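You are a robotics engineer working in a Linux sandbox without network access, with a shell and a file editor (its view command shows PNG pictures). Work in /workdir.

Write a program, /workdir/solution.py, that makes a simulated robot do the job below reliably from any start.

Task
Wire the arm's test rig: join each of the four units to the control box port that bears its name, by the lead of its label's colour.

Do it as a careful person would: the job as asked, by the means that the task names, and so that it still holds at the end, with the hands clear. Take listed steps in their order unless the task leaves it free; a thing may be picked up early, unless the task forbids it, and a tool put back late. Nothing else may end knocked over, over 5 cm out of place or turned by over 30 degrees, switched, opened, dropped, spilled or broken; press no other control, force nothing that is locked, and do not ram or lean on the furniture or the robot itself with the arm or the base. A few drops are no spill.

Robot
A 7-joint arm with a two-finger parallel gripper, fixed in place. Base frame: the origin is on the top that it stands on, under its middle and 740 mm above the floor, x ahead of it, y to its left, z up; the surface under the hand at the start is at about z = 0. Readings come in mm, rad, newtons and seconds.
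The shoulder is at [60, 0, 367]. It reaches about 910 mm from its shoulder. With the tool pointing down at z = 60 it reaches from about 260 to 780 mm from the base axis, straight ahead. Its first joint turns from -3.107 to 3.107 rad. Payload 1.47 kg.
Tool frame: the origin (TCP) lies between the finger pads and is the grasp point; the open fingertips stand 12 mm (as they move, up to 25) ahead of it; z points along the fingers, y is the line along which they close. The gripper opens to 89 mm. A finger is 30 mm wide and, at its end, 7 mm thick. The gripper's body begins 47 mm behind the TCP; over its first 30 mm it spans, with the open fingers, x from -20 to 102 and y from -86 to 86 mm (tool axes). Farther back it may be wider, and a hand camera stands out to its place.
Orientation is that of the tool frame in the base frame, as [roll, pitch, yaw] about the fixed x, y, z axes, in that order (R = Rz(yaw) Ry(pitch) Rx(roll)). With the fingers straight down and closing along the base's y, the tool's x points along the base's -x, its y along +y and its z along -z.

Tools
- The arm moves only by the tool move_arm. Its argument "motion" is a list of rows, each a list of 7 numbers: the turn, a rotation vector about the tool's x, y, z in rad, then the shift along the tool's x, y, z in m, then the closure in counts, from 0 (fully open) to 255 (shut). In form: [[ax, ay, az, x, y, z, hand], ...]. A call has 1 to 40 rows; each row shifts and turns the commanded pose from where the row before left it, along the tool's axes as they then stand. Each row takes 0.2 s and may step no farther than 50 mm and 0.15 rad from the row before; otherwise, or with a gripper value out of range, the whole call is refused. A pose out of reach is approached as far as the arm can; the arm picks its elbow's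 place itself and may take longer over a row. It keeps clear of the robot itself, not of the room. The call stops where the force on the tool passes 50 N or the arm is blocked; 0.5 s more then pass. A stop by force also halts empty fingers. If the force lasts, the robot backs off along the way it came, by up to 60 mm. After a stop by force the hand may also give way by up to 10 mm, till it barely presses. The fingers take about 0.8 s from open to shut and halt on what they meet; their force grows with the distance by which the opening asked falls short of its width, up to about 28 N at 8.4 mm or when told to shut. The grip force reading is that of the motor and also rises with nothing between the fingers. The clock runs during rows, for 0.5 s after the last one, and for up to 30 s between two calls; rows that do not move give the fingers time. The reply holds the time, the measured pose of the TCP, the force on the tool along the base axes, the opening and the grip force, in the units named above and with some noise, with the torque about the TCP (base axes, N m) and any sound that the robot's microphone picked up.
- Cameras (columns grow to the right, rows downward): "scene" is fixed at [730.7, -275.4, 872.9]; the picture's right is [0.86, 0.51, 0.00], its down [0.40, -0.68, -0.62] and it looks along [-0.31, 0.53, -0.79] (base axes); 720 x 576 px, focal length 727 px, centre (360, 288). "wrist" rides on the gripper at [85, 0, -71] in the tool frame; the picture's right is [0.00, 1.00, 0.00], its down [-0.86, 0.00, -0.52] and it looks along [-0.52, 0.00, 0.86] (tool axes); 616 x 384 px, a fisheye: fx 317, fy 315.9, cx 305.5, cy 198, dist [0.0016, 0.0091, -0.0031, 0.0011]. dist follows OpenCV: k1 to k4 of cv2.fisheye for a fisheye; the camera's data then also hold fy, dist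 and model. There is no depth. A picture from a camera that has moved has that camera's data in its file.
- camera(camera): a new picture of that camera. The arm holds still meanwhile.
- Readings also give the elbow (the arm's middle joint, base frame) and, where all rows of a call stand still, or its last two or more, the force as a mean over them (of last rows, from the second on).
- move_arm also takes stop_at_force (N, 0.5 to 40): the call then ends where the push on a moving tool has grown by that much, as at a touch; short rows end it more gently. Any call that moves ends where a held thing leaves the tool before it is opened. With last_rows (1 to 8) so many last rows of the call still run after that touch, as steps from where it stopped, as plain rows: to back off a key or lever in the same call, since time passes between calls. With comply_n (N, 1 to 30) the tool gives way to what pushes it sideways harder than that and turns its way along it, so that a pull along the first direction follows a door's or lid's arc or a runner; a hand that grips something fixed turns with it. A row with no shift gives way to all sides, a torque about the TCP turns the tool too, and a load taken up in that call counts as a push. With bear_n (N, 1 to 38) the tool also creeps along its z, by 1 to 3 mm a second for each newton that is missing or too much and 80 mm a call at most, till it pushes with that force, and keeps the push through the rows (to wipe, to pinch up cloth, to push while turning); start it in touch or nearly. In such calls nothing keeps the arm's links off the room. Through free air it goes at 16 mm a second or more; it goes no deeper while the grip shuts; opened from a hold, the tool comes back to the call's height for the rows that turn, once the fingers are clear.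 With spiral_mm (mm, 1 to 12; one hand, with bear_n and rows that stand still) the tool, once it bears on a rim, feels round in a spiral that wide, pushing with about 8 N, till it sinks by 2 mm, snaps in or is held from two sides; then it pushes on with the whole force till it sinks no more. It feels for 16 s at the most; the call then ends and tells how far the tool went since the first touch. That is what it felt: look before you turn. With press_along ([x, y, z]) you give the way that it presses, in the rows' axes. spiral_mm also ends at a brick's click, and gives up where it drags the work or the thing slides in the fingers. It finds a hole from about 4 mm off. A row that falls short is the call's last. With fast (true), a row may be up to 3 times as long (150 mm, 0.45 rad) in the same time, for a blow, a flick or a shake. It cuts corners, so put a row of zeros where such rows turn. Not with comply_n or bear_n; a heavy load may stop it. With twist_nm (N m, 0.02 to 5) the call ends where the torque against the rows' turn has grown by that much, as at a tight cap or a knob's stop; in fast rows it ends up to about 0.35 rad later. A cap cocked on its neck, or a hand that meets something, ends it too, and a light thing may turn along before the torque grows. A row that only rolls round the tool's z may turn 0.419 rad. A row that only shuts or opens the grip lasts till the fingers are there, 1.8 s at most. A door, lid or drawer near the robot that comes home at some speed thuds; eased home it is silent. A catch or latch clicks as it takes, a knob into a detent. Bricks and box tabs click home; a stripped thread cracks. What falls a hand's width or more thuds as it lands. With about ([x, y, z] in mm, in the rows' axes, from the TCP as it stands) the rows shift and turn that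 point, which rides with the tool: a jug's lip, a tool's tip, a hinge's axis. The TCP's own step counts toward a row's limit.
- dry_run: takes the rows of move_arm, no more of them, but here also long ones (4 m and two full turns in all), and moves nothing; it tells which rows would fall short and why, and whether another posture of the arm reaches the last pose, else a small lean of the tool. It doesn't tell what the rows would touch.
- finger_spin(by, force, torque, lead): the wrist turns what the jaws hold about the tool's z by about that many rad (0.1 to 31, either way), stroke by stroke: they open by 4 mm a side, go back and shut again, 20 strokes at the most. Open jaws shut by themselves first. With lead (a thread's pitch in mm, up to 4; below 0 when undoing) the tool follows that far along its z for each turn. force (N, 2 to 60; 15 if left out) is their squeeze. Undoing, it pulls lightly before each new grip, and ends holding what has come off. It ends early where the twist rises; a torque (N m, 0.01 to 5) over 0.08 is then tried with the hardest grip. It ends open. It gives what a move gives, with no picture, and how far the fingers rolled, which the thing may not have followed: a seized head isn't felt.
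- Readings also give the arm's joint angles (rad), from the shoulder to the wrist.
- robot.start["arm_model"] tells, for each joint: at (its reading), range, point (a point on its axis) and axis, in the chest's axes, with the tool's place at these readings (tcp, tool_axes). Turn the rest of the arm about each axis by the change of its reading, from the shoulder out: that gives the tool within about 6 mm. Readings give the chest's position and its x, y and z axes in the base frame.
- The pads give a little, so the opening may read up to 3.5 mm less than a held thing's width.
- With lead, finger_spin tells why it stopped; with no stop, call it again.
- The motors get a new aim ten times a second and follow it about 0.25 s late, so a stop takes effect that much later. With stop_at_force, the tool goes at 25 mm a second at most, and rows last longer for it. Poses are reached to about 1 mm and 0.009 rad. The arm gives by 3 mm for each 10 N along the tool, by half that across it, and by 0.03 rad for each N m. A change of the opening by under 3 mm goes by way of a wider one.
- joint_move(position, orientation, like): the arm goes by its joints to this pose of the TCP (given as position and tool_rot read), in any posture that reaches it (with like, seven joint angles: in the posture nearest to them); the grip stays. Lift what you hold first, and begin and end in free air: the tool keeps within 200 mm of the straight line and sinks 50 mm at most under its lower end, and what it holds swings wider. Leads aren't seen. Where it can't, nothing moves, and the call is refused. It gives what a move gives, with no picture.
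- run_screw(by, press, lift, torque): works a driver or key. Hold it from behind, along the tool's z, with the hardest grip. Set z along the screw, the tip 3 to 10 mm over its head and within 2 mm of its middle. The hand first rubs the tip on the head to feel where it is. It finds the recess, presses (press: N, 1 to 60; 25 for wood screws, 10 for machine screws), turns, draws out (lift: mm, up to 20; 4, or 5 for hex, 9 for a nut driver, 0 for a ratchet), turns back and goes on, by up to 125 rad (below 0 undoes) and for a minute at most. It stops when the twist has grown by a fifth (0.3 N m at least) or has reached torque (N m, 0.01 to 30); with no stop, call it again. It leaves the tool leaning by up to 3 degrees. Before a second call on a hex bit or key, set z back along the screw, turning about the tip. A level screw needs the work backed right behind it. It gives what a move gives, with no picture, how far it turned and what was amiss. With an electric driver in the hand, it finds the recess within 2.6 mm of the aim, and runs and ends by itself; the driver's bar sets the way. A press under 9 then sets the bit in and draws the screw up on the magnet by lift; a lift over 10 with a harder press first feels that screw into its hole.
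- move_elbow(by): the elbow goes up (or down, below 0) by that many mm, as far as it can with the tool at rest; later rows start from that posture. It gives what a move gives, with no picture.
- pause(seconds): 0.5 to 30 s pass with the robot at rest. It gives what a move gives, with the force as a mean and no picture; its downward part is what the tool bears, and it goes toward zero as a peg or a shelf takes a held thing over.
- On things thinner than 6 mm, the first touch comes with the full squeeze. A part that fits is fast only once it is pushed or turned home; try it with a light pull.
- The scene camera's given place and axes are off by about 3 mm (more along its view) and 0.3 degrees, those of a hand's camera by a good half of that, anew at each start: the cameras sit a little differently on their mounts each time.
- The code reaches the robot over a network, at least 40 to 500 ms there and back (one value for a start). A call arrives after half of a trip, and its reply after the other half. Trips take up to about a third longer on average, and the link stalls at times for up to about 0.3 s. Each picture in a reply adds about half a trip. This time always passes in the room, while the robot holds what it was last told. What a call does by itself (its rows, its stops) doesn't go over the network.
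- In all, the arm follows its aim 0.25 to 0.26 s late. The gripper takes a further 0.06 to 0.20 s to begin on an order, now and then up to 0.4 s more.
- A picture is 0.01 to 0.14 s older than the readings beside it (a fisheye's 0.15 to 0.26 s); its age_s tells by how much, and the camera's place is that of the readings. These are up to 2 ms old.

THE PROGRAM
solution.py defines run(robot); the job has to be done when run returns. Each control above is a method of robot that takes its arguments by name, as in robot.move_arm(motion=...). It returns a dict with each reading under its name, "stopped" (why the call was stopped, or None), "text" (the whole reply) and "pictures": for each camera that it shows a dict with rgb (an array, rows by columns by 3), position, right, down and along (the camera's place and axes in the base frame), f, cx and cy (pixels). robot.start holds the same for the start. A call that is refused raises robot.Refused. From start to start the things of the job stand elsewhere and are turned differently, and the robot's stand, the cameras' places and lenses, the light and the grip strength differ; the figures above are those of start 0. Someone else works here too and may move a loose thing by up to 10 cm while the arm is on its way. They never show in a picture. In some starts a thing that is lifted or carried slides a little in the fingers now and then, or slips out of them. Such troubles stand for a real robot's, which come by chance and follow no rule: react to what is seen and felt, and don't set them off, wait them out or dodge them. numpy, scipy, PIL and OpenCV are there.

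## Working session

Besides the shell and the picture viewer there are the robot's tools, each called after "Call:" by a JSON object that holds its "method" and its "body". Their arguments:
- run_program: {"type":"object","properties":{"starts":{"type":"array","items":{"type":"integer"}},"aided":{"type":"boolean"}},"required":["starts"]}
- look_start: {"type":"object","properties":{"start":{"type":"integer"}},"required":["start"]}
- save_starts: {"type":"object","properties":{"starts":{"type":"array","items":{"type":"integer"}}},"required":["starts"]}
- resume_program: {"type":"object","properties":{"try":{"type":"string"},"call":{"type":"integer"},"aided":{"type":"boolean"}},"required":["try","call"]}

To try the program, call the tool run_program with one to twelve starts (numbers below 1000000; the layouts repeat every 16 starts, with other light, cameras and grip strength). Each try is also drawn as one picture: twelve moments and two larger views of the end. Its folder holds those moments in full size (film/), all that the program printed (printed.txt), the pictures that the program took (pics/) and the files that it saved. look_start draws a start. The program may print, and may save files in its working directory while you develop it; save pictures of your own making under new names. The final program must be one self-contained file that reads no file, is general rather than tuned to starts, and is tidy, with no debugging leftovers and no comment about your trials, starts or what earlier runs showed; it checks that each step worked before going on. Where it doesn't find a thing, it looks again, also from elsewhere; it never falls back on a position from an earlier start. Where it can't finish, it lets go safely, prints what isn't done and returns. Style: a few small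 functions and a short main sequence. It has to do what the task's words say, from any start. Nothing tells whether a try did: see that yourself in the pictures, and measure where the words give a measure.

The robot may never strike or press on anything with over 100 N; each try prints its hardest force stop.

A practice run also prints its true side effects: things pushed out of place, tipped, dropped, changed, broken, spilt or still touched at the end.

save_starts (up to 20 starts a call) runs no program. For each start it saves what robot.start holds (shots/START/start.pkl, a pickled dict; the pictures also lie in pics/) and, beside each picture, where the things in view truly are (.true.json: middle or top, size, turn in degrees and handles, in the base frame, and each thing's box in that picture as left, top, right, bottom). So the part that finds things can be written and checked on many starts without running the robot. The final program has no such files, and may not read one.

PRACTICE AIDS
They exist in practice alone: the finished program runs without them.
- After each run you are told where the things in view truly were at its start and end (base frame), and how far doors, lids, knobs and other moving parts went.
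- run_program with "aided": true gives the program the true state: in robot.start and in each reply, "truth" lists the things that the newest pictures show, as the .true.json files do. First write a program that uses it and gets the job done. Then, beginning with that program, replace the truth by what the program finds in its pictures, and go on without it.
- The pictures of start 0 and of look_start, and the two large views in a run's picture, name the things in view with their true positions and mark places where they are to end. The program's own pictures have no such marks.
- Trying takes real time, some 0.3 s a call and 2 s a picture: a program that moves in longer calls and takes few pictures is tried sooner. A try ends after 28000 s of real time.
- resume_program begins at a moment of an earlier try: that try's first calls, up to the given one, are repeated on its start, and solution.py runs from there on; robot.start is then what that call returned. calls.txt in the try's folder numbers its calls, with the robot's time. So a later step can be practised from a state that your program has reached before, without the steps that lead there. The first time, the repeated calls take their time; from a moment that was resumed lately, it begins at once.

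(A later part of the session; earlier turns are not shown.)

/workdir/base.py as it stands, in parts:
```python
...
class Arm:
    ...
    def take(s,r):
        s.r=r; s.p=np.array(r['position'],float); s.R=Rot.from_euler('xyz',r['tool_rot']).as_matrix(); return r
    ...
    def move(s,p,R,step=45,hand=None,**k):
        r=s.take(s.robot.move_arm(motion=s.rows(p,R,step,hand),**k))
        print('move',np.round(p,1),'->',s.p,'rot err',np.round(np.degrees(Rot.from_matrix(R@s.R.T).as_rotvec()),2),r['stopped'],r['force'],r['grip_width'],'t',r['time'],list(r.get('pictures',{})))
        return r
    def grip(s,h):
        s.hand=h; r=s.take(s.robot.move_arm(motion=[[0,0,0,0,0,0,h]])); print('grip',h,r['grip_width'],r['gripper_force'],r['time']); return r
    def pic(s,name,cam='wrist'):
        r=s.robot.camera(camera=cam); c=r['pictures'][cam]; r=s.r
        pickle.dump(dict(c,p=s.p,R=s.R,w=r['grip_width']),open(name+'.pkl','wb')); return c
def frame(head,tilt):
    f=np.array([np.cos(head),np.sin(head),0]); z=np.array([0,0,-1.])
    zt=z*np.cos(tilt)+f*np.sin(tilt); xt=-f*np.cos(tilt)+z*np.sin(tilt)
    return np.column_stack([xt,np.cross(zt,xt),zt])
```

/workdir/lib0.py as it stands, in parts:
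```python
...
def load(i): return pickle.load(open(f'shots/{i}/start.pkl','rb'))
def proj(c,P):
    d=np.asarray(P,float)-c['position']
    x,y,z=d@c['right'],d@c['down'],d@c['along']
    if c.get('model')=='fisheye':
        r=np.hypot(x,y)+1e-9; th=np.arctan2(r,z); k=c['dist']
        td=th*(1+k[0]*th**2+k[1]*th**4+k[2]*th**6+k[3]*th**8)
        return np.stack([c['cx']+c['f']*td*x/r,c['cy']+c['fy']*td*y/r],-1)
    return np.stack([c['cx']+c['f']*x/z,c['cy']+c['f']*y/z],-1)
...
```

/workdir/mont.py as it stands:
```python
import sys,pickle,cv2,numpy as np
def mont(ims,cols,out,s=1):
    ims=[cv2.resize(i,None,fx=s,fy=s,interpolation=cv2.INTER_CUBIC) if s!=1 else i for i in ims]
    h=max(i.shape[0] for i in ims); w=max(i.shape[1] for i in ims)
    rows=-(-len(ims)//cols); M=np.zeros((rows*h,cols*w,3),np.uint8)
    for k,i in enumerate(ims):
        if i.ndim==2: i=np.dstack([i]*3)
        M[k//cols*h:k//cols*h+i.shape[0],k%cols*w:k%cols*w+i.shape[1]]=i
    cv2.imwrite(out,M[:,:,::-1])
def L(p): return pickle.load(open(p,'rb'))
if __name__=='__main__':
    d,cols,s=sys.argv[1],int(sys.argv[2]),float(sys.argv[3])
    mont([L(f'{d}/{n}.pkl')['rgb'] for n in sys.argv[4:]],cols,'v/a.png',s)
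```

View /workdir/v/a.png

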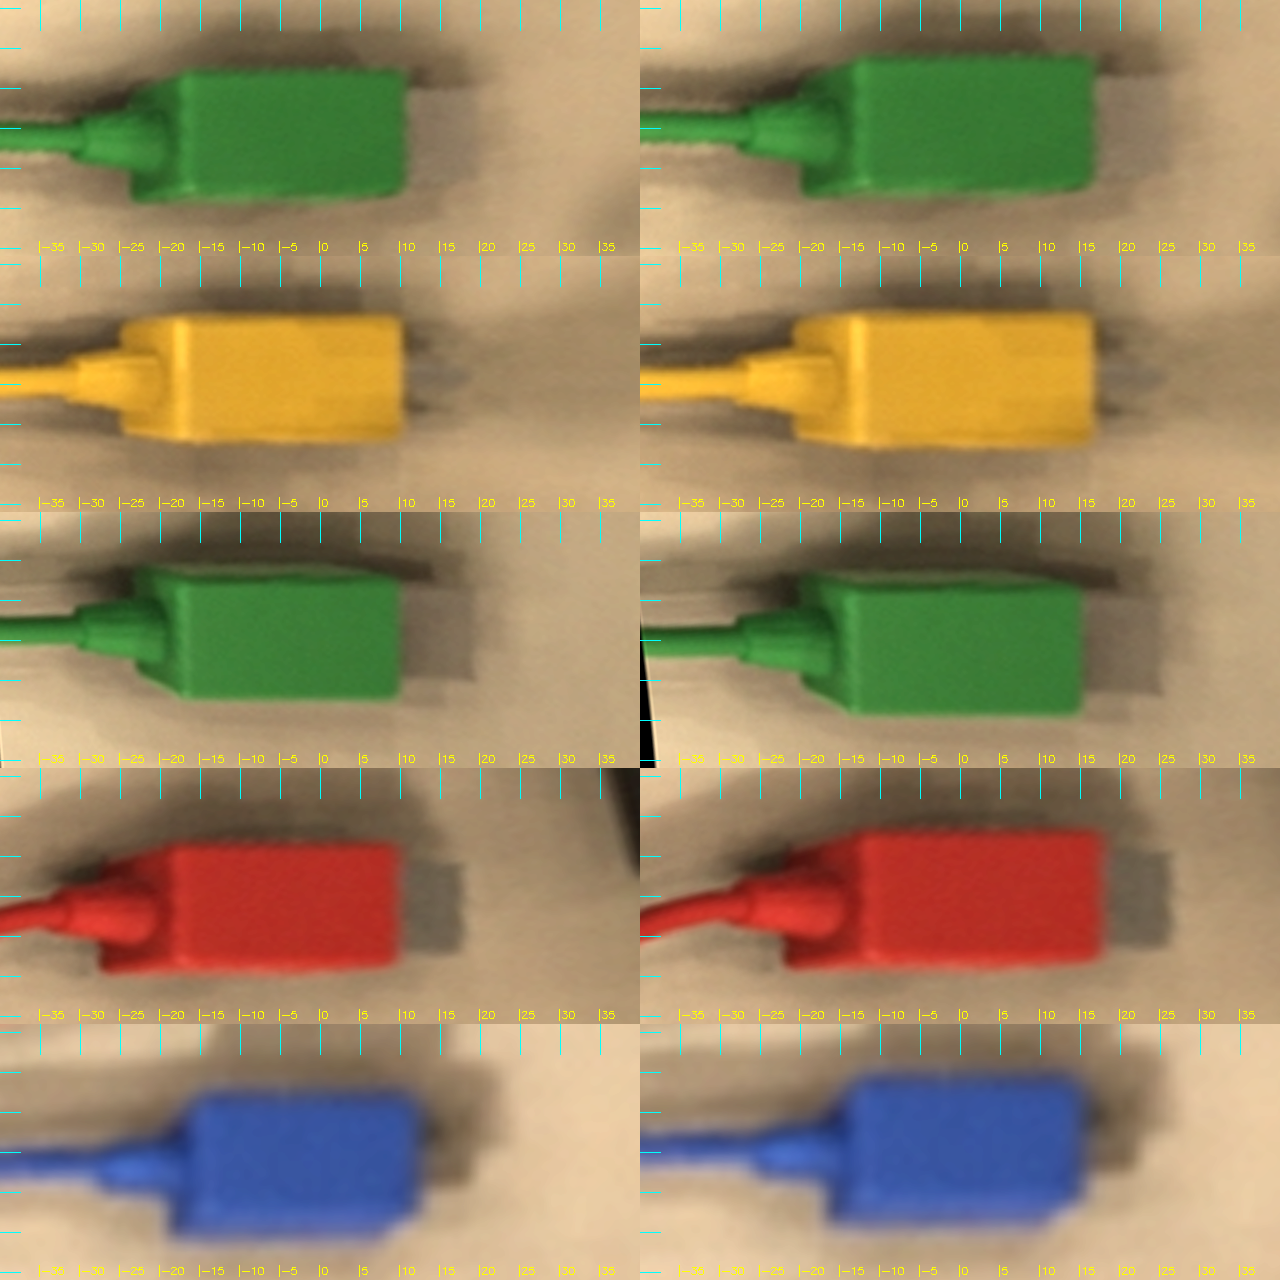

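View /workdir/v/b.png

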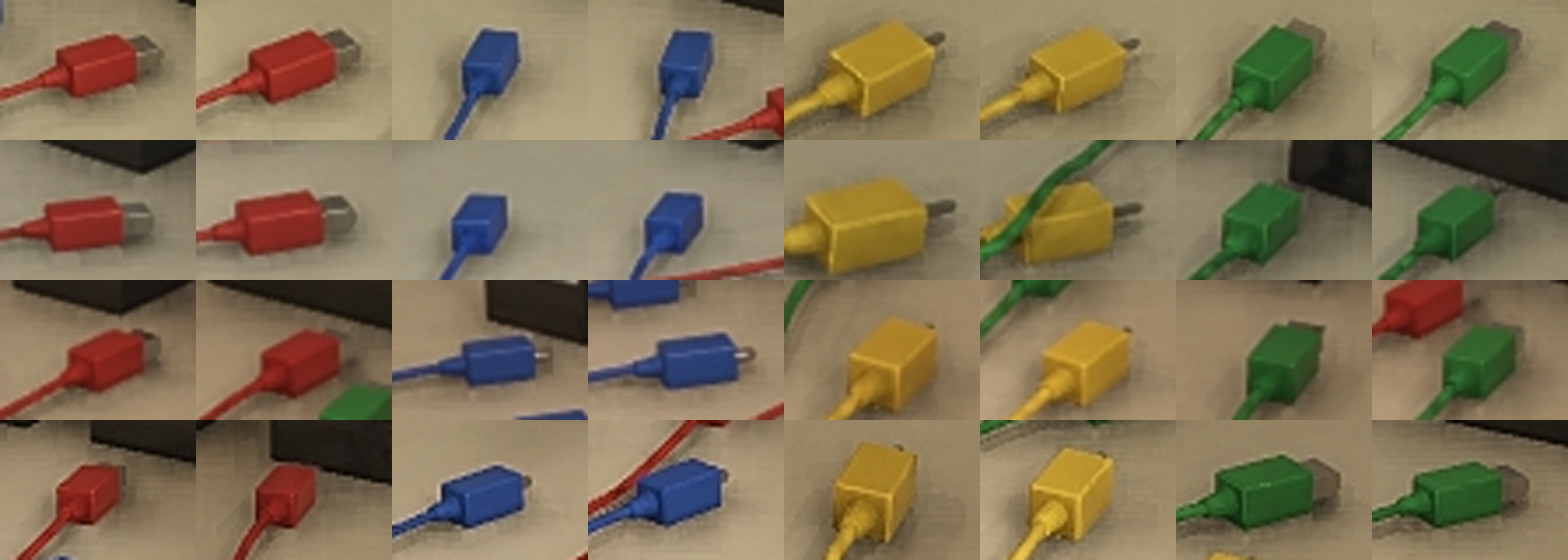

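```bash
cd /workdir; cat base.py > solution.py; cat >> solution.py <<'E'
def run(robot):
    a=Arm(robot); H=np.pi/2; T=np.radians(15)
    h=np.radians(77); f=np.array([np.cos(h),np.sin(h),0]); R=frame(h,T)
    body=np.array([565,213,7.5])-1.5*f
    G=np.array([-3,0,13.5])   # body centre in tool
    a.move([500,100,200],R,hand=160)
    a.move(body-R@G+[0,0,40],R)
    for i in range(3):
        a.take(robot.move_arm(motion=[[0,0,0,0,0,0,160]])); print('zero',a.p,a.r['tool_rot'],a.r['force'])
    for i in range(3): a.move(body-R@G+[0,0,40],R)
    for i in range(4):
        a.take(robot.move_arm(motion=[[0,0,0,0,0.0003,0,160]])); print('y+.3',a.p,a.r['tool_rot'])
    for i in range(4):
        a.take(robot.move_arm(motion=[[0,0,0,0,-0.0003,0,160]])); print('y-.3',a.p,a.r['tool_rot'])
    a.pic('p0')
    a.grip(205)
    a.move([500,200,45],R)
    a.move([500,200,15],R,stop_at_force=3)
    a.move([500,200,45],R)
    a.move(body-R@G+[0,0,40],R,hand=170)
    g=body-R@G+[0,0,5]
    a.move(g,R,stop_at_force=5); a.move(g,R)
    a.pic('p1')
    print(a.grip(255)['text']); a.pic('p2')
    a.move(g+[0,0,40],R); a.pic('p3')
    R=frame(H,T)
    s=np.array([705,332,46.])
    dz=g[2]-7.5
    def at(d): return np.array([s[0],s[1]-d-27-(R@G)[1],46+dz])
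    a.move(at(40),R); a.move(at(40),R); a.pic('p4')
    a.move(at(15),R); a.move(at(15),R); a.pic('p5')
    a.move(at(4),R); a.move(at(4),R); a.pic('p6'); a.pic('s6','scene')
    for d in range(2,-18,-2):
        r=a.take(robot.move_arm(motion=[[0,0,0,*(R.T@[0,0.002,0]),255]],stop_at_force=20)); print(d,a.p,r['force'],r['torque'],r['stopped'],r.get('sound'))
        if r['stopped']: break
    print(r['text']); a.pic('p7')
E
```

```text
(no output)
```

Call:
{"method": "run_program", "body": {"starts": [0]}}

```text
start 0: the program ran to its end; ended at 55 s after 50 calls; force stops 0; side effects: rig green lead a is still touched; picture: runs/004_start0/film.png
truly, at the start (base frame, mm): red lead middle [361.0, 157.0, 4.0]; red plug middle [303.0, 277.0, 8.0], turned -15.0 degrees; red plug middle [390.0, 253.0, 8.0], turned -15.0 degrees; blue lead middle [315.0, 56.0, 4.0]; blue plug middle [264.0, 164.0, 8.0], turned 2.0 degrees; blue plug middle [354.0, 169.0, 8.0], turned 4.0 degrees; yellow lead middle [697.0, 84.0, 3.0]; yellow plug middle [740.0, 198.0, 8.0], turned 1.0 degrees; yellow plug middle [650.0, 196.0, 8.0], turned 1.0 degrees; green lead middle [496.0, 114.0, 3.0]; green plug middle [565.0, 213.0, 8.0], turned -13.0 degrees; green plug middle [478.0, 233.0, 8.0], turned -13.0 degrees
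truly, at the end (base frame, mm): red lead middle [361.0, 157.0, 4.0]; red plug middle [390.0, 253.0, 8.0], turned -15.0 degrees; blue lead middle [315.0, 56.0, 4.0]; blue plug middle [264.0, 164.0, 8.0], turned 2.0 degrees; blue plug middle [354.0, 169.0, 8.0], turned 4.0 degrees; yellow lead middle [697.0, 84.0, 3.0]; yellow plug middle [740.0, 198.0, 8.0], turned 1.0 degrees; yellow plug middle [650.0, 196.0, 8.0], turned 1.0 degrees; green lead middle [630.0, 183.0, 15.0]; green plug middle [705.0, 317.0, 45.0], turned 0.0 degrees; green plug middle [481.0, 236.0, 8.0], turned 45.0 degrees
63.2 205.3  24.8] -> [563.6 205.8  28.1] rot err [ 0.01  0.09 -0.07] None [-0.3, -0.2, 5.1] 29.5 t 31.4 []
grip 255 16.1 27.8 33.7
time: 33.7
position: [563.9, 205.5, 28.4]
tool_rot: [3.142, 0.264, -1.798]
force: [-1.3, 0.8, 5.6]
mean force: [-1.42, 0.79, 5.87]
torque: [-0.06, 0.07, -0.03]
grip_width: 16.1
gripper_force: 27.8
joint angles: [-0.052, 0.789, 0.375, 2.023, -0.098, 0.255, 2.093]
elbow: [302.9, 4.7, 539.5]
joints allow a turn about the tool's z of: [1.745, -5.934]
chest position: [0.1, 0.1, 366.9]
chest axes: [[1.0, 0.0, 0.0001], [0.0, 1.0, 0.0], [-0.0001, 0.0, 1.0]]
move [563.2 205.3  64.8] -> [563.  205.6  61.8] rot err [-0.01  0.02  0.08] None [-0.2, -0.1, -1.5] 16.1 t 35.3 []
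move [705.  258.6  63.3] -> [703.8 255.4  60.9] rot err [-0.01 -0.36  0.03] None [1.0, 0.4, 0.2] 16.1 t 37.5 []
move [705.  258.6  63.3] -> [705.8 259.   64.5] rot err [0.22 0.31 0.09] None [0.0, -0.6, -0.8] 16.1 t 38.5 []
move [705.  283.6  63.3] -> [705.5 281.6  63.8] rot err [0.16 0.09 0.04] None [0.7, -0.9, 0.4] 16.1 t 39.9 []
move [705.  283.6  63.3] -> [704.  286.9  63.1] rot err [-0.01 -0.02  0.01] None [0.3, -0.8, -0.2] 16.1 t 41.0 []
move [705.  294.6  63.3] -> [705.1 293.6  63.2] rot err [-0.07 -0.02  0.12] None [-0.3, 0.7, 0.8] 16.1 t 42.5 []
move [705.  294.6  63.3] -> [705.2 295.1  63. ] rot err [-0.07 -0.09 -0.01] None [-0.4, 0.0, 0.1] 16.1 t 43.6 []
2 [705.4 296.7  63. ] [-0.6, -0.7, -0.6] [0.01, 0.01, 0.0] None None
0 [705.2 298.7  63. ] [0.5, 1.2, 0.3] [0.0, -0.01, -0.01] None None
-2 [705.4 300.4  63.1] [0.1, 0.6, -0.4] [0.01, -0.02, 0.01] None None
-4 [705.  302.7  63.9] [0.1, -1.3, -0.6] [0.0, 0.01, 0.04] None None
-6 [705.4 304.3  65.6] [-0.5, -1.8, 1.5] [0.05, 0.02, 0.03] None None
-8 [705.4 306.   65.7] [-1.3, -2.4, 2.4] [0.02, 0.03, 0.04] None None
-10 [705.5 306.2  65.6] [-3.1, -4.1, 4.8] [0.05, 0.09, 0.09] None None
-12 [705.3 308.6  65.4] [-1.7, -4.3, 4.0] [0.01, 0.03, 0.1] None None
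-14 [705.6 309.4  65.6] [-3.7, -5.7, 4.5] [0.03, 0.09, 0.08] None None
-16 [705.5 310.1  65.7] [-7.3, -9.1, 6.8] [0.01, 0.14, 0.16] None None
time: 54.8
position: [705.5, 310.1, 65.7]
tool_rot: [3.136, 0.26, -1.569]
force: [-7.3, -9.1, 6.8]
torque: [0.01, 0.14, 0.16]
grip_width: 16.1
gripper_force: 27.9
joint angles: [0.182, 1.218, 0.382, 0.991, -0.141, 0.887, 1.962]
elbow: [340.8, 72.0, 422.8]
joints allow a turn about the tool's z of: [1.222, -5.236]
chest position: [-0.0, 0.1, 366.9]
chest axes: [[1.0, 0.0, 0.0002], [0.0, 1.0, 0.0001], [-0.0002, -0.0001, 1.0]]
```

```bash
cd /workdir; head -32 runs/004_start0/printed.txt | cut -c1-170; python3 mont.py runs/004_start0 3 1 p1 p2 p3 p4 p6 p7
```

```text
move [500 100 200] -> [500.7 101.5 198.4] rot err [ 0.14 -0.12 -0.12] None [0.6, -0.2, 0.7] 33.0 t 2.7 []
move [563.2 205.3  59.8] -> [562.8 204.5  62.5] rot err [-0.07 -0.02  0.01] None [0.5, -0.7, 0.3] 33.0 t 5.3 []
zero [562.9 204.5  61.3] [3.141, 0.263, -1.798] [0.3, 0.2, -1.0]
zero [563.  204.5  61.4] [3.141, 0.263, -1.798] [0.2, -0.7, 0.2]
zero [563.  204.5  61.4] [3.141, 0.263, -1.798] [-0.2, 0.0, -0.1]
move [563.2 205.3  59.8] -> [563.  204.8  60. ] rot err [-0.07 -0.02  0.01] None [-0.1, 0.2, 0.6] 33.0 t 10.2 []
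move [563.2 205.3  59.8] -> [564.  205.3  60.1] rot err [-0.07 -0.02  0.01] None [-0.4, 0.3, -0.1] 33.0 t 11.2 []
move [563.2 205.3  59.8] -> [562.1 205.4  60.1] rot err [-0.07 -0.02  0.01] None [0.7, 0.4, 0.1] 33.0 t 12.3 []
y+.3 [562.3 205.5  60.1] [3.141, 0.263, -1.798]
y+.3 [562.3 205.5  60.1] [3.141, 0.263, -1.798]
y+.3 [562.4 205.8  58.6] [3.141, 0.263, -1.798]
y+.3 [560.7 206.1  58.8] [3.141, 0.263, -1.798]
y-.3 [560.9 206.1  58.9] [3.141, 0.263, -1.798]
y-.3 [560.9 206.   58.9] [3.141, 0.263, -1.798]
y-.3 [562.  206.8  60. ] [3.141, 0.263, -1.798]
y-.3 [561.8 206.7  59.8] [3.141, 0.263, -1.798]
grip 205 17.3 0.1 22.2
move [500 200  45] -> [500.7 200.   44.7] rot err [0.17 0.28 0.1 ] None [0.3, 0.6, -0.2] 17.3 t 23.4 []
move [500 200  15] -> [500.1 200.1  28.5] rot err [-0.22 -0.15  0.02] stopped in row 1: the force on the tool changed by as much as was asked; the commanded pose now lies
move [500 200  45] -> [499.9 199.4  43.6] rot err [0.23 0.04 0.1 ] None [-0.2, -0.5, 0.6] 17.3 t 26.1 []
move [563.2 205.3  59.8] -> [563.5 206.5  60.7] rot err [-0.31 -0.02 -0.46] None [0.8, 0.4, -0.6] 29.2 t 27.9 []
move [563.2 205.3  24.8] -> [563.5 205.9  28.1] rot err [0.12 0.06 0.04] stopped in row 1: the force on the tool changed by as much as was asked; the commanded pose now l
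move [563.2 205.3  24.8] -> [563.6 205.8  28.1] rot err [ 0.01  0.09 -0.07] None [-0.3, -0.2, 5.1] 29.5 t 31.4 []
grip 255 16.1 27.8 33.7
time: 33.7
position: [563.9, 205.5, 28.4]
tool_rot: [3.142, 0.264, -1.798]
force: [-1.3, 0.8, 5.6]
mean force: [-1.42, 0.79, 5.87]
torque: [-0.06, 0.07, -0.03]
grip_width: 16.1
gripper_force: 27.8
```

View /workdir/v/a.png

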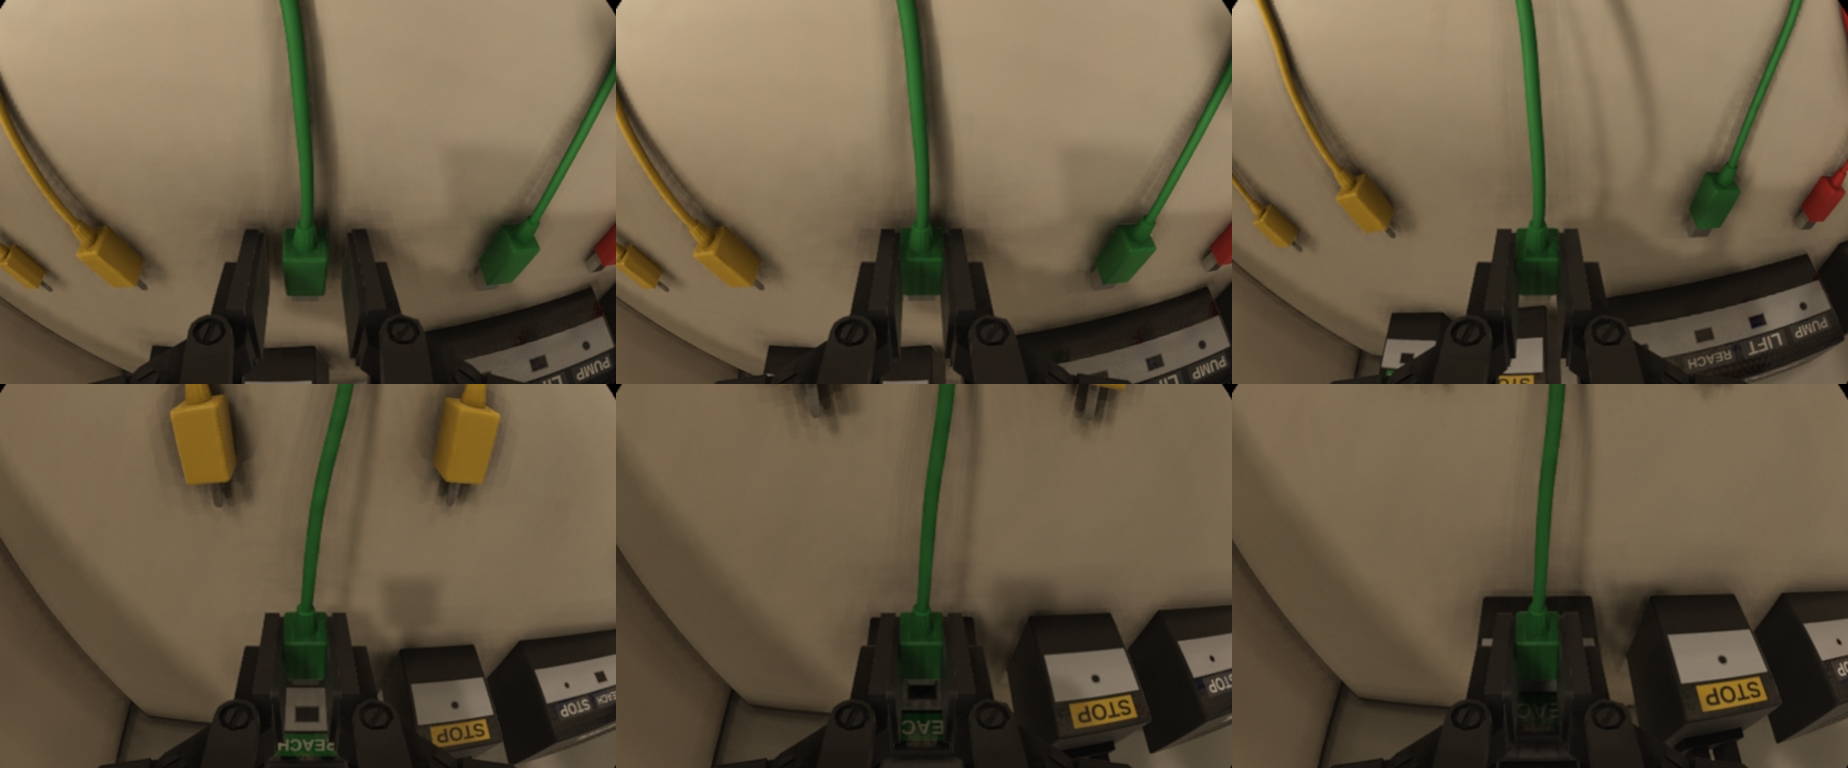

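```bash
cd /workdir; grep stopped runs/004_start0/printed.txt; tail -3 runs/004_start0/calls.txt; cat base.py > solution.py; cat >> solution.py <<'E'
def run(robot):
    a=Arm(robot); R=a.R
    def step(d,h=255,**k):
        r=a.take(robot.move_arm(motion=[[0,0,0,*(R.T@np.array(d)/1000),h]],**k)); print(d,a.p,r['tool_rot'],r['force'],r['torque'],r['stopped'],[(k,r[k]) for k in r if 'sound' in k or 'hear' in k]); return r
    step([-1.,0,2.5])
    for i in range(14):
        r=step([0,1.5,0])
        if -r['force'][1]>28: break
    print(r['text']); a.pic('q0')
    for i in range(14):
        r=step([0,-1.5,0])
        if r['force'][1]>12: break
    a.pic('q1')
    r=step([0,20,0],stop_at_force=30); print(r['text'])
    r=a.take(robot.pause(seconds=0.5)); print(r['text'])
    step([0,0,0],h=185); a.pic('q2')
    step([0,-10,35],h=185); a.pic('q3'); step([0,-20,30],h=100); a.pic('q4')
E
```

```text
move [500 200  15] -> [500.1 200.1  28.5] rot err [-0.22 -0.15  0.02] stopped in row 1: the force on the tool changed by as much as was asked; the commanded pose now lies on the row's line, as far along as the tool got [-0.3, 0.8, 0.9] 17.3 t 25.2 []
move [563.2 205.3  24.8] -> [563.5 205.9  28.1] rot err [0.12 0.06 0.04] stopped in row 1: the force on the tool changed by as much as was asked; the commanded pose now lies on the row's line, as far along as the tool got [-0.9, -0.9, 0.7] 29.2 t 30.4 []
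48 53.8 s move_arm
49 54.8 s move_arm
50 55.1 s camera
```

Call:
{"method": "resume_program", "body": {"try": "004_start0", "call": 49}}

```text
start 0: the program ran to its end; ended at 94 s after 38 calls; force stops 0; side effects: none; picture: runs/005_start0/film.png
truly, at the start (base frame, mm): red lead middle [361.0, 157.0, 4.0]; red plug middle [303.0, 277.0, 8.0], turned -15.0 degrees; red plug middle [390.0, 253.0, 8.0], turned -15.0 degrees; blue lead middle [315.0, 56.0, 4.0]; blue plug middle [264.0, 164.0, 8.0], turned 2.0 degrees; blue plug middle [354.0, 169.0, 8.0], turned 4.0 degrees; yellow lead middle [697.0, 84.0, 3.0]; yellow plug middle [740.0, 198.0, 8.0], turned 1.0 degrees; yellow plug middle [650.0, 196.0, 8.0], turned 1.0 degrees; green lead middle [496.0, 114.0, 3.0]; green plug middle [565.0, 213.0, 8.0], turned -13.0 degrees; green plug middle [478.0, 233.0, 8.0], turned -13.0 degrees
truly, at the end (base frame, mm): red lead middle [361.0, 157.0, 4.0]; red plug middle [303.0, 277.0, 8.0], turned -15.0 degrees; red plug middle [390.0, 253.0, 8.0], turned -15.0 degrees; blue lead middle [315.0, 56.0, 4.0]; blue plug middle [264.0, 164.0, 8.0], turned 2.0 degrees; blue plug middle [354.0, 169.0, 8.0], turned 4.0 degrees; yellow lead middle [697.0, 84.0, 3.0]; yellow plug middle [740.0, 198.0, 8.0], turned 1.0 degrees; yellow plug middle [650.0, 196.0, 8.0], turned 1.0 degrees; green lead middle [630.0, 186.0, 15.0]; green plug middle [705.0, 321.0, 45.0], turned 0.0 degrees; green plug middle [481.0, 236.0, 8.0], turned 46.0 degrees
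28, 0.248, -1.574] [-6.0, -16.3, 3.9] [-0.22, 0.24, 0.12] None []
[0, -1.5, 0] [705.8 314.3  66.1] [3.129, 0.25, -1.573] [-7.9, -17.4, 5.1] [-0.24, 0.22, 0.16] None []
[0, -1.5, 0] [705.7 314.2  66. ] [3.131, 0.251, -1.573] [-4.3, -14.3, 3.9] [-0.21, 0.16, 0.13] None []
[0, -1.5, 0] [705.6 314.2  66. ] [3.133, 0.253, -1.573] [-1.7, -10.9, 1.4] [-0.19, 0.1, 0.03] None []
[0, -1.5, 0] [705.6 314.1  65.9] [3.133, 0.255, -1.573] [-3.3, -10.1, 2.9] [-0.17, 0.11, 0.02] None []
[0, -1.5, 0] [705.6 314.1  65.9] [3.135, 0.257, -1.573] [-1.0, -7.4, 0.7] [-0.13, 0.09, 0.0] None []
[0, -1.5, 0] [705.5 314.   65.8] [3.136, 0.258, -1.572] [0.9, -5.4, 0.8] [-0.16, 0.0, -0.01] None []
[0, -1.5, 0] [705.5 314.   65.8] [3.14, 0.262, -1.572] [3.3, -2.2, -1.7] [-0.11, -0.08, -0.09] None []
[0, -1.5, 0] [705.4 313.9  65.7] [-3.141, 0.263, -1.572] [5.0, -0.2, -3.1] [-0.11, -0.07, -0.12] None []
[0, -1.5, 0] [705.4 313.9  65.7] [-3.141, 0.263, -1.571] [4.3, -0.2, -2.7] [-0.11, -0.06, -0.1] None []
[0, 20, 0] [705.4 314.1  65.9] [-3.142, 0.255, -1.571] [1.6, -0.8, 1.1] [-0.02, -0.04, -0.04] stopped in row 1: the force on the tool changed by as much as was asked; the commanded pose now lies on the row's line, as far along as the tool got []
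time: 85.5
position: [705.4, 314.1, 65.9]
tool_rot: [-3.142, 0.255, -1.571]
force: [1.6, -0.8, 1.1]
torque: [-0.02, -0.04, -0.04]
grip_width: 15.8
gripper_force: 27.5
joint angles: [0.199, 1.215, 0.363, 0.991, -0.124, 0.88, 1.963]
elbow: [342.6, 76.8, 424.2]
joints allow a turn about the tool's z of: [1.222, -5.236]
chest position: [0.1, 0.1, 366.9]
chest axes: [[1.0, 0.0, 0.0], [0.0, 1.0, 0.0], [0.0, 0.0, 1.0]]
stopped in row 1: the force on the tool changed by as much as was asked; the commanded pose now lies on the row's line, as far along as the tool got
time: 86.8
position: [705.3, 313.9, 65.7]
tool_rot: [3.141, 0.262, -1.571]
force: [4.9, 0.5, -3.0]
mean force: [4.28, -0.46, -2.4]
torque: [-0.12, -0.09, -0.16]
grip_width: 15.8
gripper_force: 27.7
joint angles: [0.195, 1.213, 0.367, 0.997, -0.12, 0.874, 1.958]
elbow: [339.4, 73.3, 421.8]
chest position: [0.1, 0.1, 366.9]
chest axes: [[1.0, 0.0, -0.0001], [0.0, 1.0, 0.0], [0.0001, 0.0, 1.0]]
[0, 0, 0] [705.1 314.   65.8] [3.141, 0.262, -1.571] [0.1, -1.2, 0.4] [-0.01, -0.02, -0.03] None []
[0, -10, 35] [703.4 303.5  99.8] [3.141, 0.262, -1.571] [-0.1, -0.7, 0.2] [0.01, 0.02, 0.04] None []
[0, -20, 30] [704.6 283.5 132.5] [-3.141, 0.262, -1.562] [0.1, 0.0, 0.6] [-0.02, -0.01, -0.01] None []
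```

```bash
cd /workdir; head -28 runs/005_start0/printed.txt | cut -c1-170; python3 mont.py runs/005_start0 2 1.3 q0 q2 q3 q4
```

```text
[-1.0, 0, 2.5] [705.6 309.7  65.8] [3.135, 0.26, -1.571] [-2.4, -7.2, 2.8] [-0.05, 0.03, 0.08] None []
[0, 1.5, 0] [705.5 309.8  65.8] [3.135, 0.258, -1.571] [-3.0, -8.4, 2.0] [-0.07, 0.06, 0.05] None []
[0, 1.5, 0] [705.5 310.7  66.1] [3.135, 0.257, -1.571] [-3.9, -10.8, 2.8] [-0.11, 0.03, 0.09] None []
[0, 1.5, 0] [705.6 313.5  65.8] [3.136, 0.258, -1.573] [0.3, -8.1, 0.9] [-0.17, -0.04, 0.0] None [('heard', 'snap')]
[0, 1.5, 0] [705.6 313.9  65.8] [3.136, 0.256, -1.572] [-2.6, -9.6, 1.5] [-0.12, 0.03, 0.0] None []
[0, 1.5, 0] [705.6 314.   65.8] [3.135, 0.255, -1.573] [-4.1, -11.9, 4.0] [-0.14, 0.0, 0.09] None []
[0, 1.5, 0] [705.6 314.2  66. ] [3.135, 0.253, -1.573] [-6.0, -15.7, 4.5] [-0.18, 0.07, 0.09] None []
[0, 1.5, 0] [705.6 314.2  66. ] [3.131, 0.251, -1.573] [-7.5, -16.7, 4.7] [-0.19, 0.09, 0.12] None []
[0, 1.5, 0] [705.6 314.3  66.1] [3.131, 0.25, -1.573] [-6.6, -18.7, 4.8] [-0.24, 0.12, 0.14] None []
[0, 1.5, 0] [705.7 314.3  66.1] [3.131, 0.248, -1.573] [-9.8, -21.4, 7.1] [-0.2, 0.13, 0.19] None []
[0, 1.5, 0] [705.7 314.3  66.1] [3.129, 0.246, -1.573] [-12.5, -23.4, 8.2] [-0.25, 0.11, 0.21] None []
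[0, 1.5, 0] [705.8 314.4  66.2] [3.128, 0.243, -1.572] [-13.8, -25.6, 10.1] [-0.26, 0.17, 0.25] None []
[0, 1.5, 0] [705.8 314.4  66.2] [3.128, 0.241, -1.572] [-12.7, -26.6, 8.7] [-0.31, 0.19, 0.27] None []
[0, 1.5, 0] [705.8 314.5  66.3] [3.126, 0.239, -1.573] [-15.6, -29.5, 10.1] [-0.26, 0.19, 0.3] None []
time: 68.4
position: [705.8, 314.5, 66.3]
tool_rot: [3.126, 0.239, -1.573]
force: [-15.6, -29.5, 10.1]
torque: [-0.26, 0.19, 0.3]
grip_width: 15.8
gripper_force: 27.7
joint angles: [0.211, 1.239, 0.363, 0.935, -0.138, 0.929, 1.974]
elbow: [343.2, 76.9, 415.4]
joints allow a turn about the tool's z of: [1.222, -5.236]
chest position: [-0.0, 0.1, 366.9]
chest axes: [[1.0, 0.0, 0.0002], [0.0, 1.0, 0.0001], [-0.0002, -0.0001, 1.0]]
[0, -1.5, 0] [705.8 314.5  66.3] [3.126, 0.239, -1.573] [-15.6, -28.0, 9.4] [-0.32, 0.14, 0.25] None []
[0, -1.5, 0] [705.8 314.5  66.2] [3.126, 0.241, -1.572] [-13.6, -26.3, 10.3] [-0.29, 0.24, 0.27] None []
```

View /workdir/v/a.png

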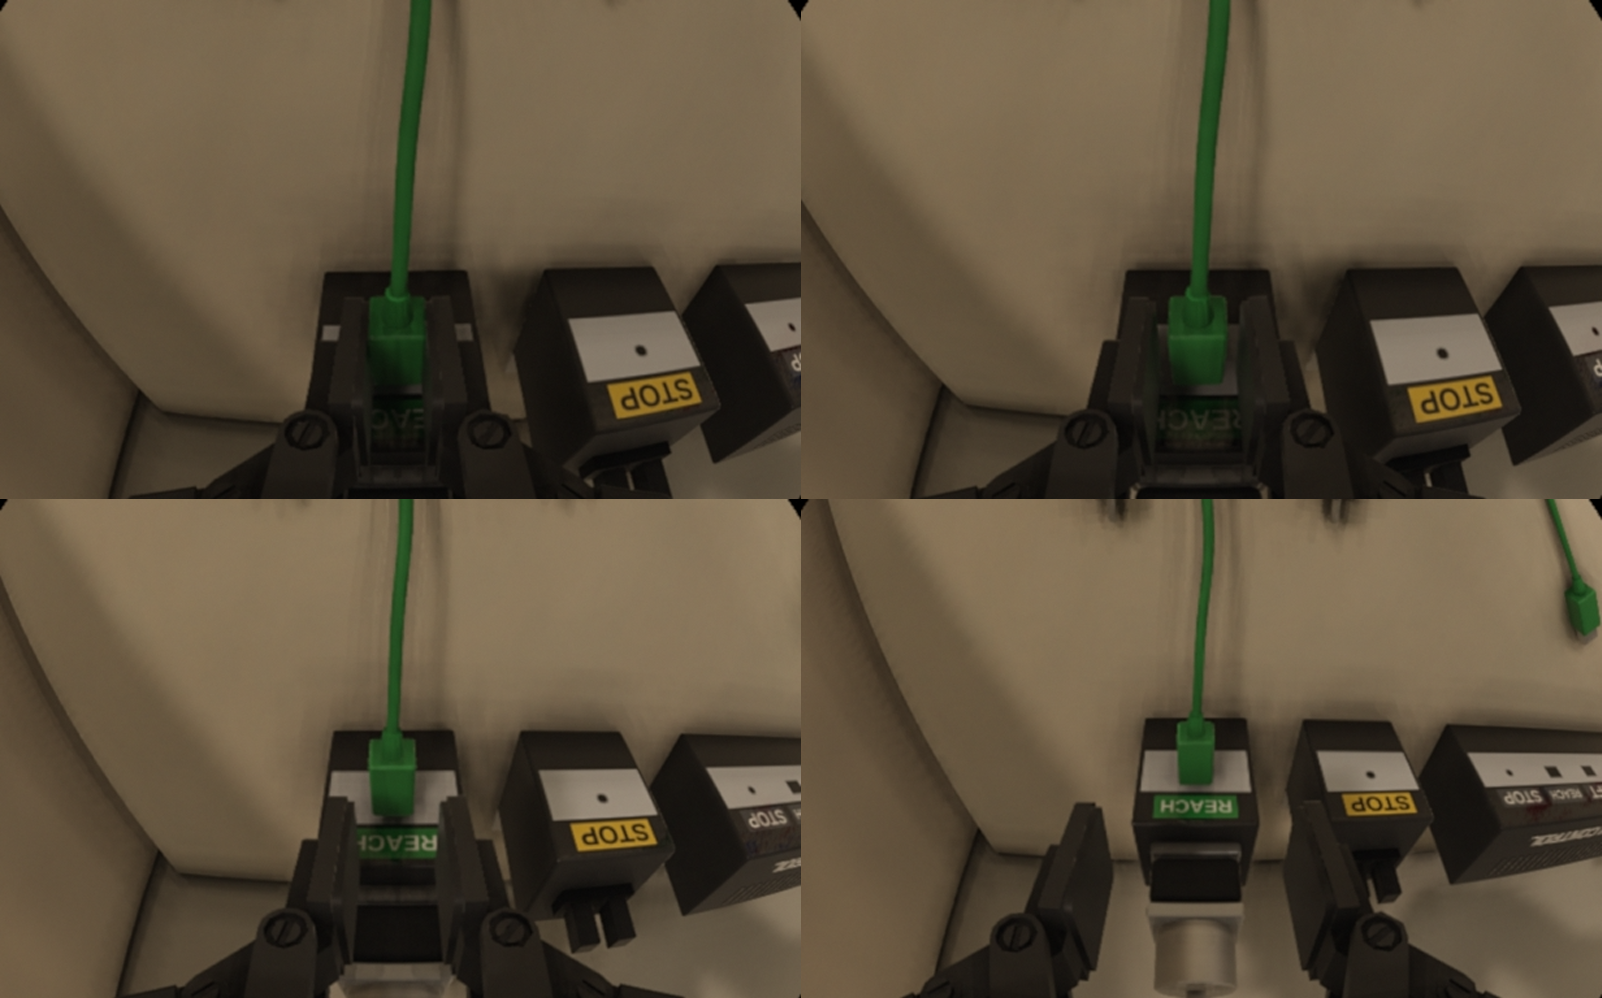

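Call:
{"method": "save_starts", "body": {"starts": [16,17,18,19,20,21,22,23,24,25,26,27,28,29,30,31,38,41,46,52]}}

```text
shots/16: start.pkl, pics/000_scene.true.json, pics/000_wrist.true.json
shots/17: start.pkl, pics/000_scene.true.json, pics/000_wrist.true.json
shots/18: start.pkl, pics/000_scene.true.json, pics/000_wrist.true.json
shots/19: start.pkl, pics/000_scene.true.json, pics/000_wrist.true.json
shots/20: start.pkl, pics/000_scene.true.json, pics/000_wrist.true.json
shots/21: start.pkl, pics/000_scene.true.json, pics/000_wrist.true.json
shots/22: start.pkl, pics/000_scene.true.json, pics/000_wrist.true.json
shots/23: start.pkl, pics/000_scene.true.json, pics/000_wrist.true.json
shots/24: start.pkl, pics/000_scene.true.json, pics/000_wrist.true.json
shots/25: start.pkl, pics/000_scene.true.json, pics/000_wrist.true.json
shots/26: start.pkl, pics/000_scene.true.json, pics/000_wrist.true.json
shots/27: start.pkl, pics/000_scene.true.json, pics/000_wrist.true.json
shots/28: start.pkl, pics/000_scene.true.json, pics/000_wrist.true.json
shots/29: start.pkl, pics/000_scene.true.json, pics/000_wrist.true.json
shots/30: start.pkl, pics/000_scene.true.json, pics/000_wrist.true.json
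shots/31: start.pkl, pics/000_scene.true.json, pics/000_wrist.true.json
shots/38: start.pkl, pics/000_scene.true.json, pics/000_wrist.true.json
shots/41: start.pkl, pics/000_scene.true.json, pics/000_wrist.true.json
shots/46: start.pkl, pics/000_scene.true.json, pics/000_wrist.true.json
shots/52: start.pkl, pics/000_scene.true.json, pics/000_wrist.true.json
```

```bash
cd /workdir; cat > t1.py <<'E'
from lib0 import *; from mont import *; import json,os
S=sorted(map(int,os.listdir('shots')))
pts={}
for i in S:
  d=load(i)
  for cam in ('scene','wrist'):
    c=d['pictures'][cam]; im=c['rgb'].astype(float)
    med=np.median(im.reshape(-1,3),0)
    for t in json.load(open(f'shots/{i}/pics/000_{cam}.true.json'))['things']:
        if 'plug' in t['name']:
            u,v=np.round(proj(c,t['centre'])).astype(int)
            if 3<u<im.shape[1]-3 and 3<v<im.shape[0]-3:
                px=im[v-1:v+2,u-1:u+2].mean((0,1)); pts.setdefault((cam,t['name']),[]).append(np.r_[px,med])
for k,v in sorted(pts.items()):
    v=np.array(v); q=v[:,:3]/v[:,3:]; q=q/q.sum(1,keepdims=True)
    print(k,len(v),np.percentile(v[:,:3],[10,50,90],axis=0).round().tolist(),np.percentile(q,[10,50,90],axis=0).round(2).tolist())
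for i in (0,16,4,20,52,6,22,38):
    d=load(i); print(i,d['position'],d['joint angles'],d['pictures']['scene']['position'],[ (t['centre'][:2],t['yaw']) for t in json.load(open(f'shots/{i}/pics/000_scene.true.json'))['things'] if t['name']=='yellow plug'])
mont([load(i)['pictures']['wrist']['rgb'] for i in (2,3,4,6,8,10,12,13,15,18,19,20,22,26,29,31)],4,'v/a.png',0.7)
E
python3 t1.py
```

```text
('scene', 'blue plug') 72 [[31.0, 50.0, 92.0], [40.0, 61.0, 111.0], [54.0, 73.0, 131.0]] [[0.14, 0.25, 0.56], [0.15, 0.25, 0.6], [0.18, 0.26, 0.61]]
('scene', 'green plug') 72 [[36.0, 70.0, 30.0], [42.0, 88.0, 38.0], [57.0, 102.0, 46.0]] [[0.21, 0.48, 0.27], [0.22, 0.5, 0.28], [0.24, 0.52, 0.29]]
('scene', 'red plug') 72 [[107.0, 33.0, 25.0], [132.0, 40.0, 32.0], [159.0, 51.0, 40.0]] [[0.56, 0.19, 0.19], [0.6, 0.2, 0.2], [0.62, 0.22, 0.22]]
('scene', 'yellow plug') 72 [[132.0, 100.0, 28.0], [153.0, 116.0, 36.0], [187.0, 143.0, 45.0]] [[0.45, 0.39, 0.14], [0.46, 0.4, 0.15], [0.46, 0.4, 0.16]]
('wrist', 'blue plug') 33 [[34.0, 49.0, 87.0], [48.0, 65.0, 109.0], [66.0, 84.0, 134.0]] [[0.14, 0.25, 0.53], [0.16, 0.26, 0.58], [0.2, 0.27, 0.61]]
('wrist', 'green plug') 71 [[36.0, 76.0, 33.0], [48.0, 91.0, 42.0], [68.0, 115.0, 53.0]] [[0.19, 0.46, 0.28], [0.21, 0.5, 0.29], [0.24, 0.51, 0.3]]
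('wrist', 'red plug') 66 [[114.0, 32.0, 25.0], [141.0, 41.0, 33.0], [176.0, 70.0, 59.0]] [[0.53, 0.2, 0.2], [0.58, 0.21, 0.22], [0.6, 0.24, 0.24]]
('wrist', 'yellow plug') 68 [[122.0, 91.0, 27.0], [154.0, 118.0, 36.0], [195.0, 149.0, 50.0]] [[0.42, 0.39, 0.15], [0.44, 0.4, 0.16], [0.45, 0.41, 0.18]]
0 [441.3, -135.5, 329.8] [-1.012, -0.267, 0.621, 2.258, 0.173, 1.108, 2.656] [ 730.7 -275.4  872.9] [([740.0, 198.0], 1.0), ([650.0, 196.0], 1.0)]
16 [369.8, 129.0, 297.5] [1.173, -0.567, -0.707, 2.525, -0.401, 1.101, -2.403] [ 800.5 -198.2  832.7] [([740.0, 198.0], 1.0), ([650.0, 196.0], 1.0)]
4 [506.0, 7.1, 335.8] [-1.517, 0.693, 1.82, 2.061, -0.689, 1.344, -2.585] [1058.2 -325.1  465.4] [([787.0, 274.0], -4.0), ([697.0, 280.0], -4.0)]
20 [442.7, 137.1, 331.3] [1.684, -0.611, -1.136, 2.218, -0.578, 1.264, -2.318] [ 565.8 -392.5  830. ] [([787.0, 274.0], -4.0), ([697.0, 280.0], -4.0)]
52 [169.0, 353.3, 365.5] [1.136, -0.363, 0.119, 2.288, 0.045, 1.215, -1.911] [ 376.7 -491.   743.2] [([787.0, 274.0], -4.0), ([697.0, 281.0], -4.0)]
6 [322.2, -222.5, 347.3] [-0.897, -0.45, 0.169, 2.409, 0.08, 1.178, 2.365] [-405.8 -239.5  879.4] [([76.0, -722.0], -84.0), ([68.0, -632.0], -84.0)]
22 [23.6, -417.9, 376.9] [-1.728, -0.195, 0.065, 2.105, 0.014, 1.232, 1.473] [-561.3 -170.   699.6] [([76.0, -722.0], -84.0), ([68.0, -632.0], -84.0)]
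38 [181.4, -493.6, 311.1] [-1.29, 0.141, -0.042, 1.916, 0.007, 1.084, 1.808] [ -417.1 -1022.3   333.6] [([76.0, -722.0], -84.0), ([68.0, -632.0], -84.0)]
```

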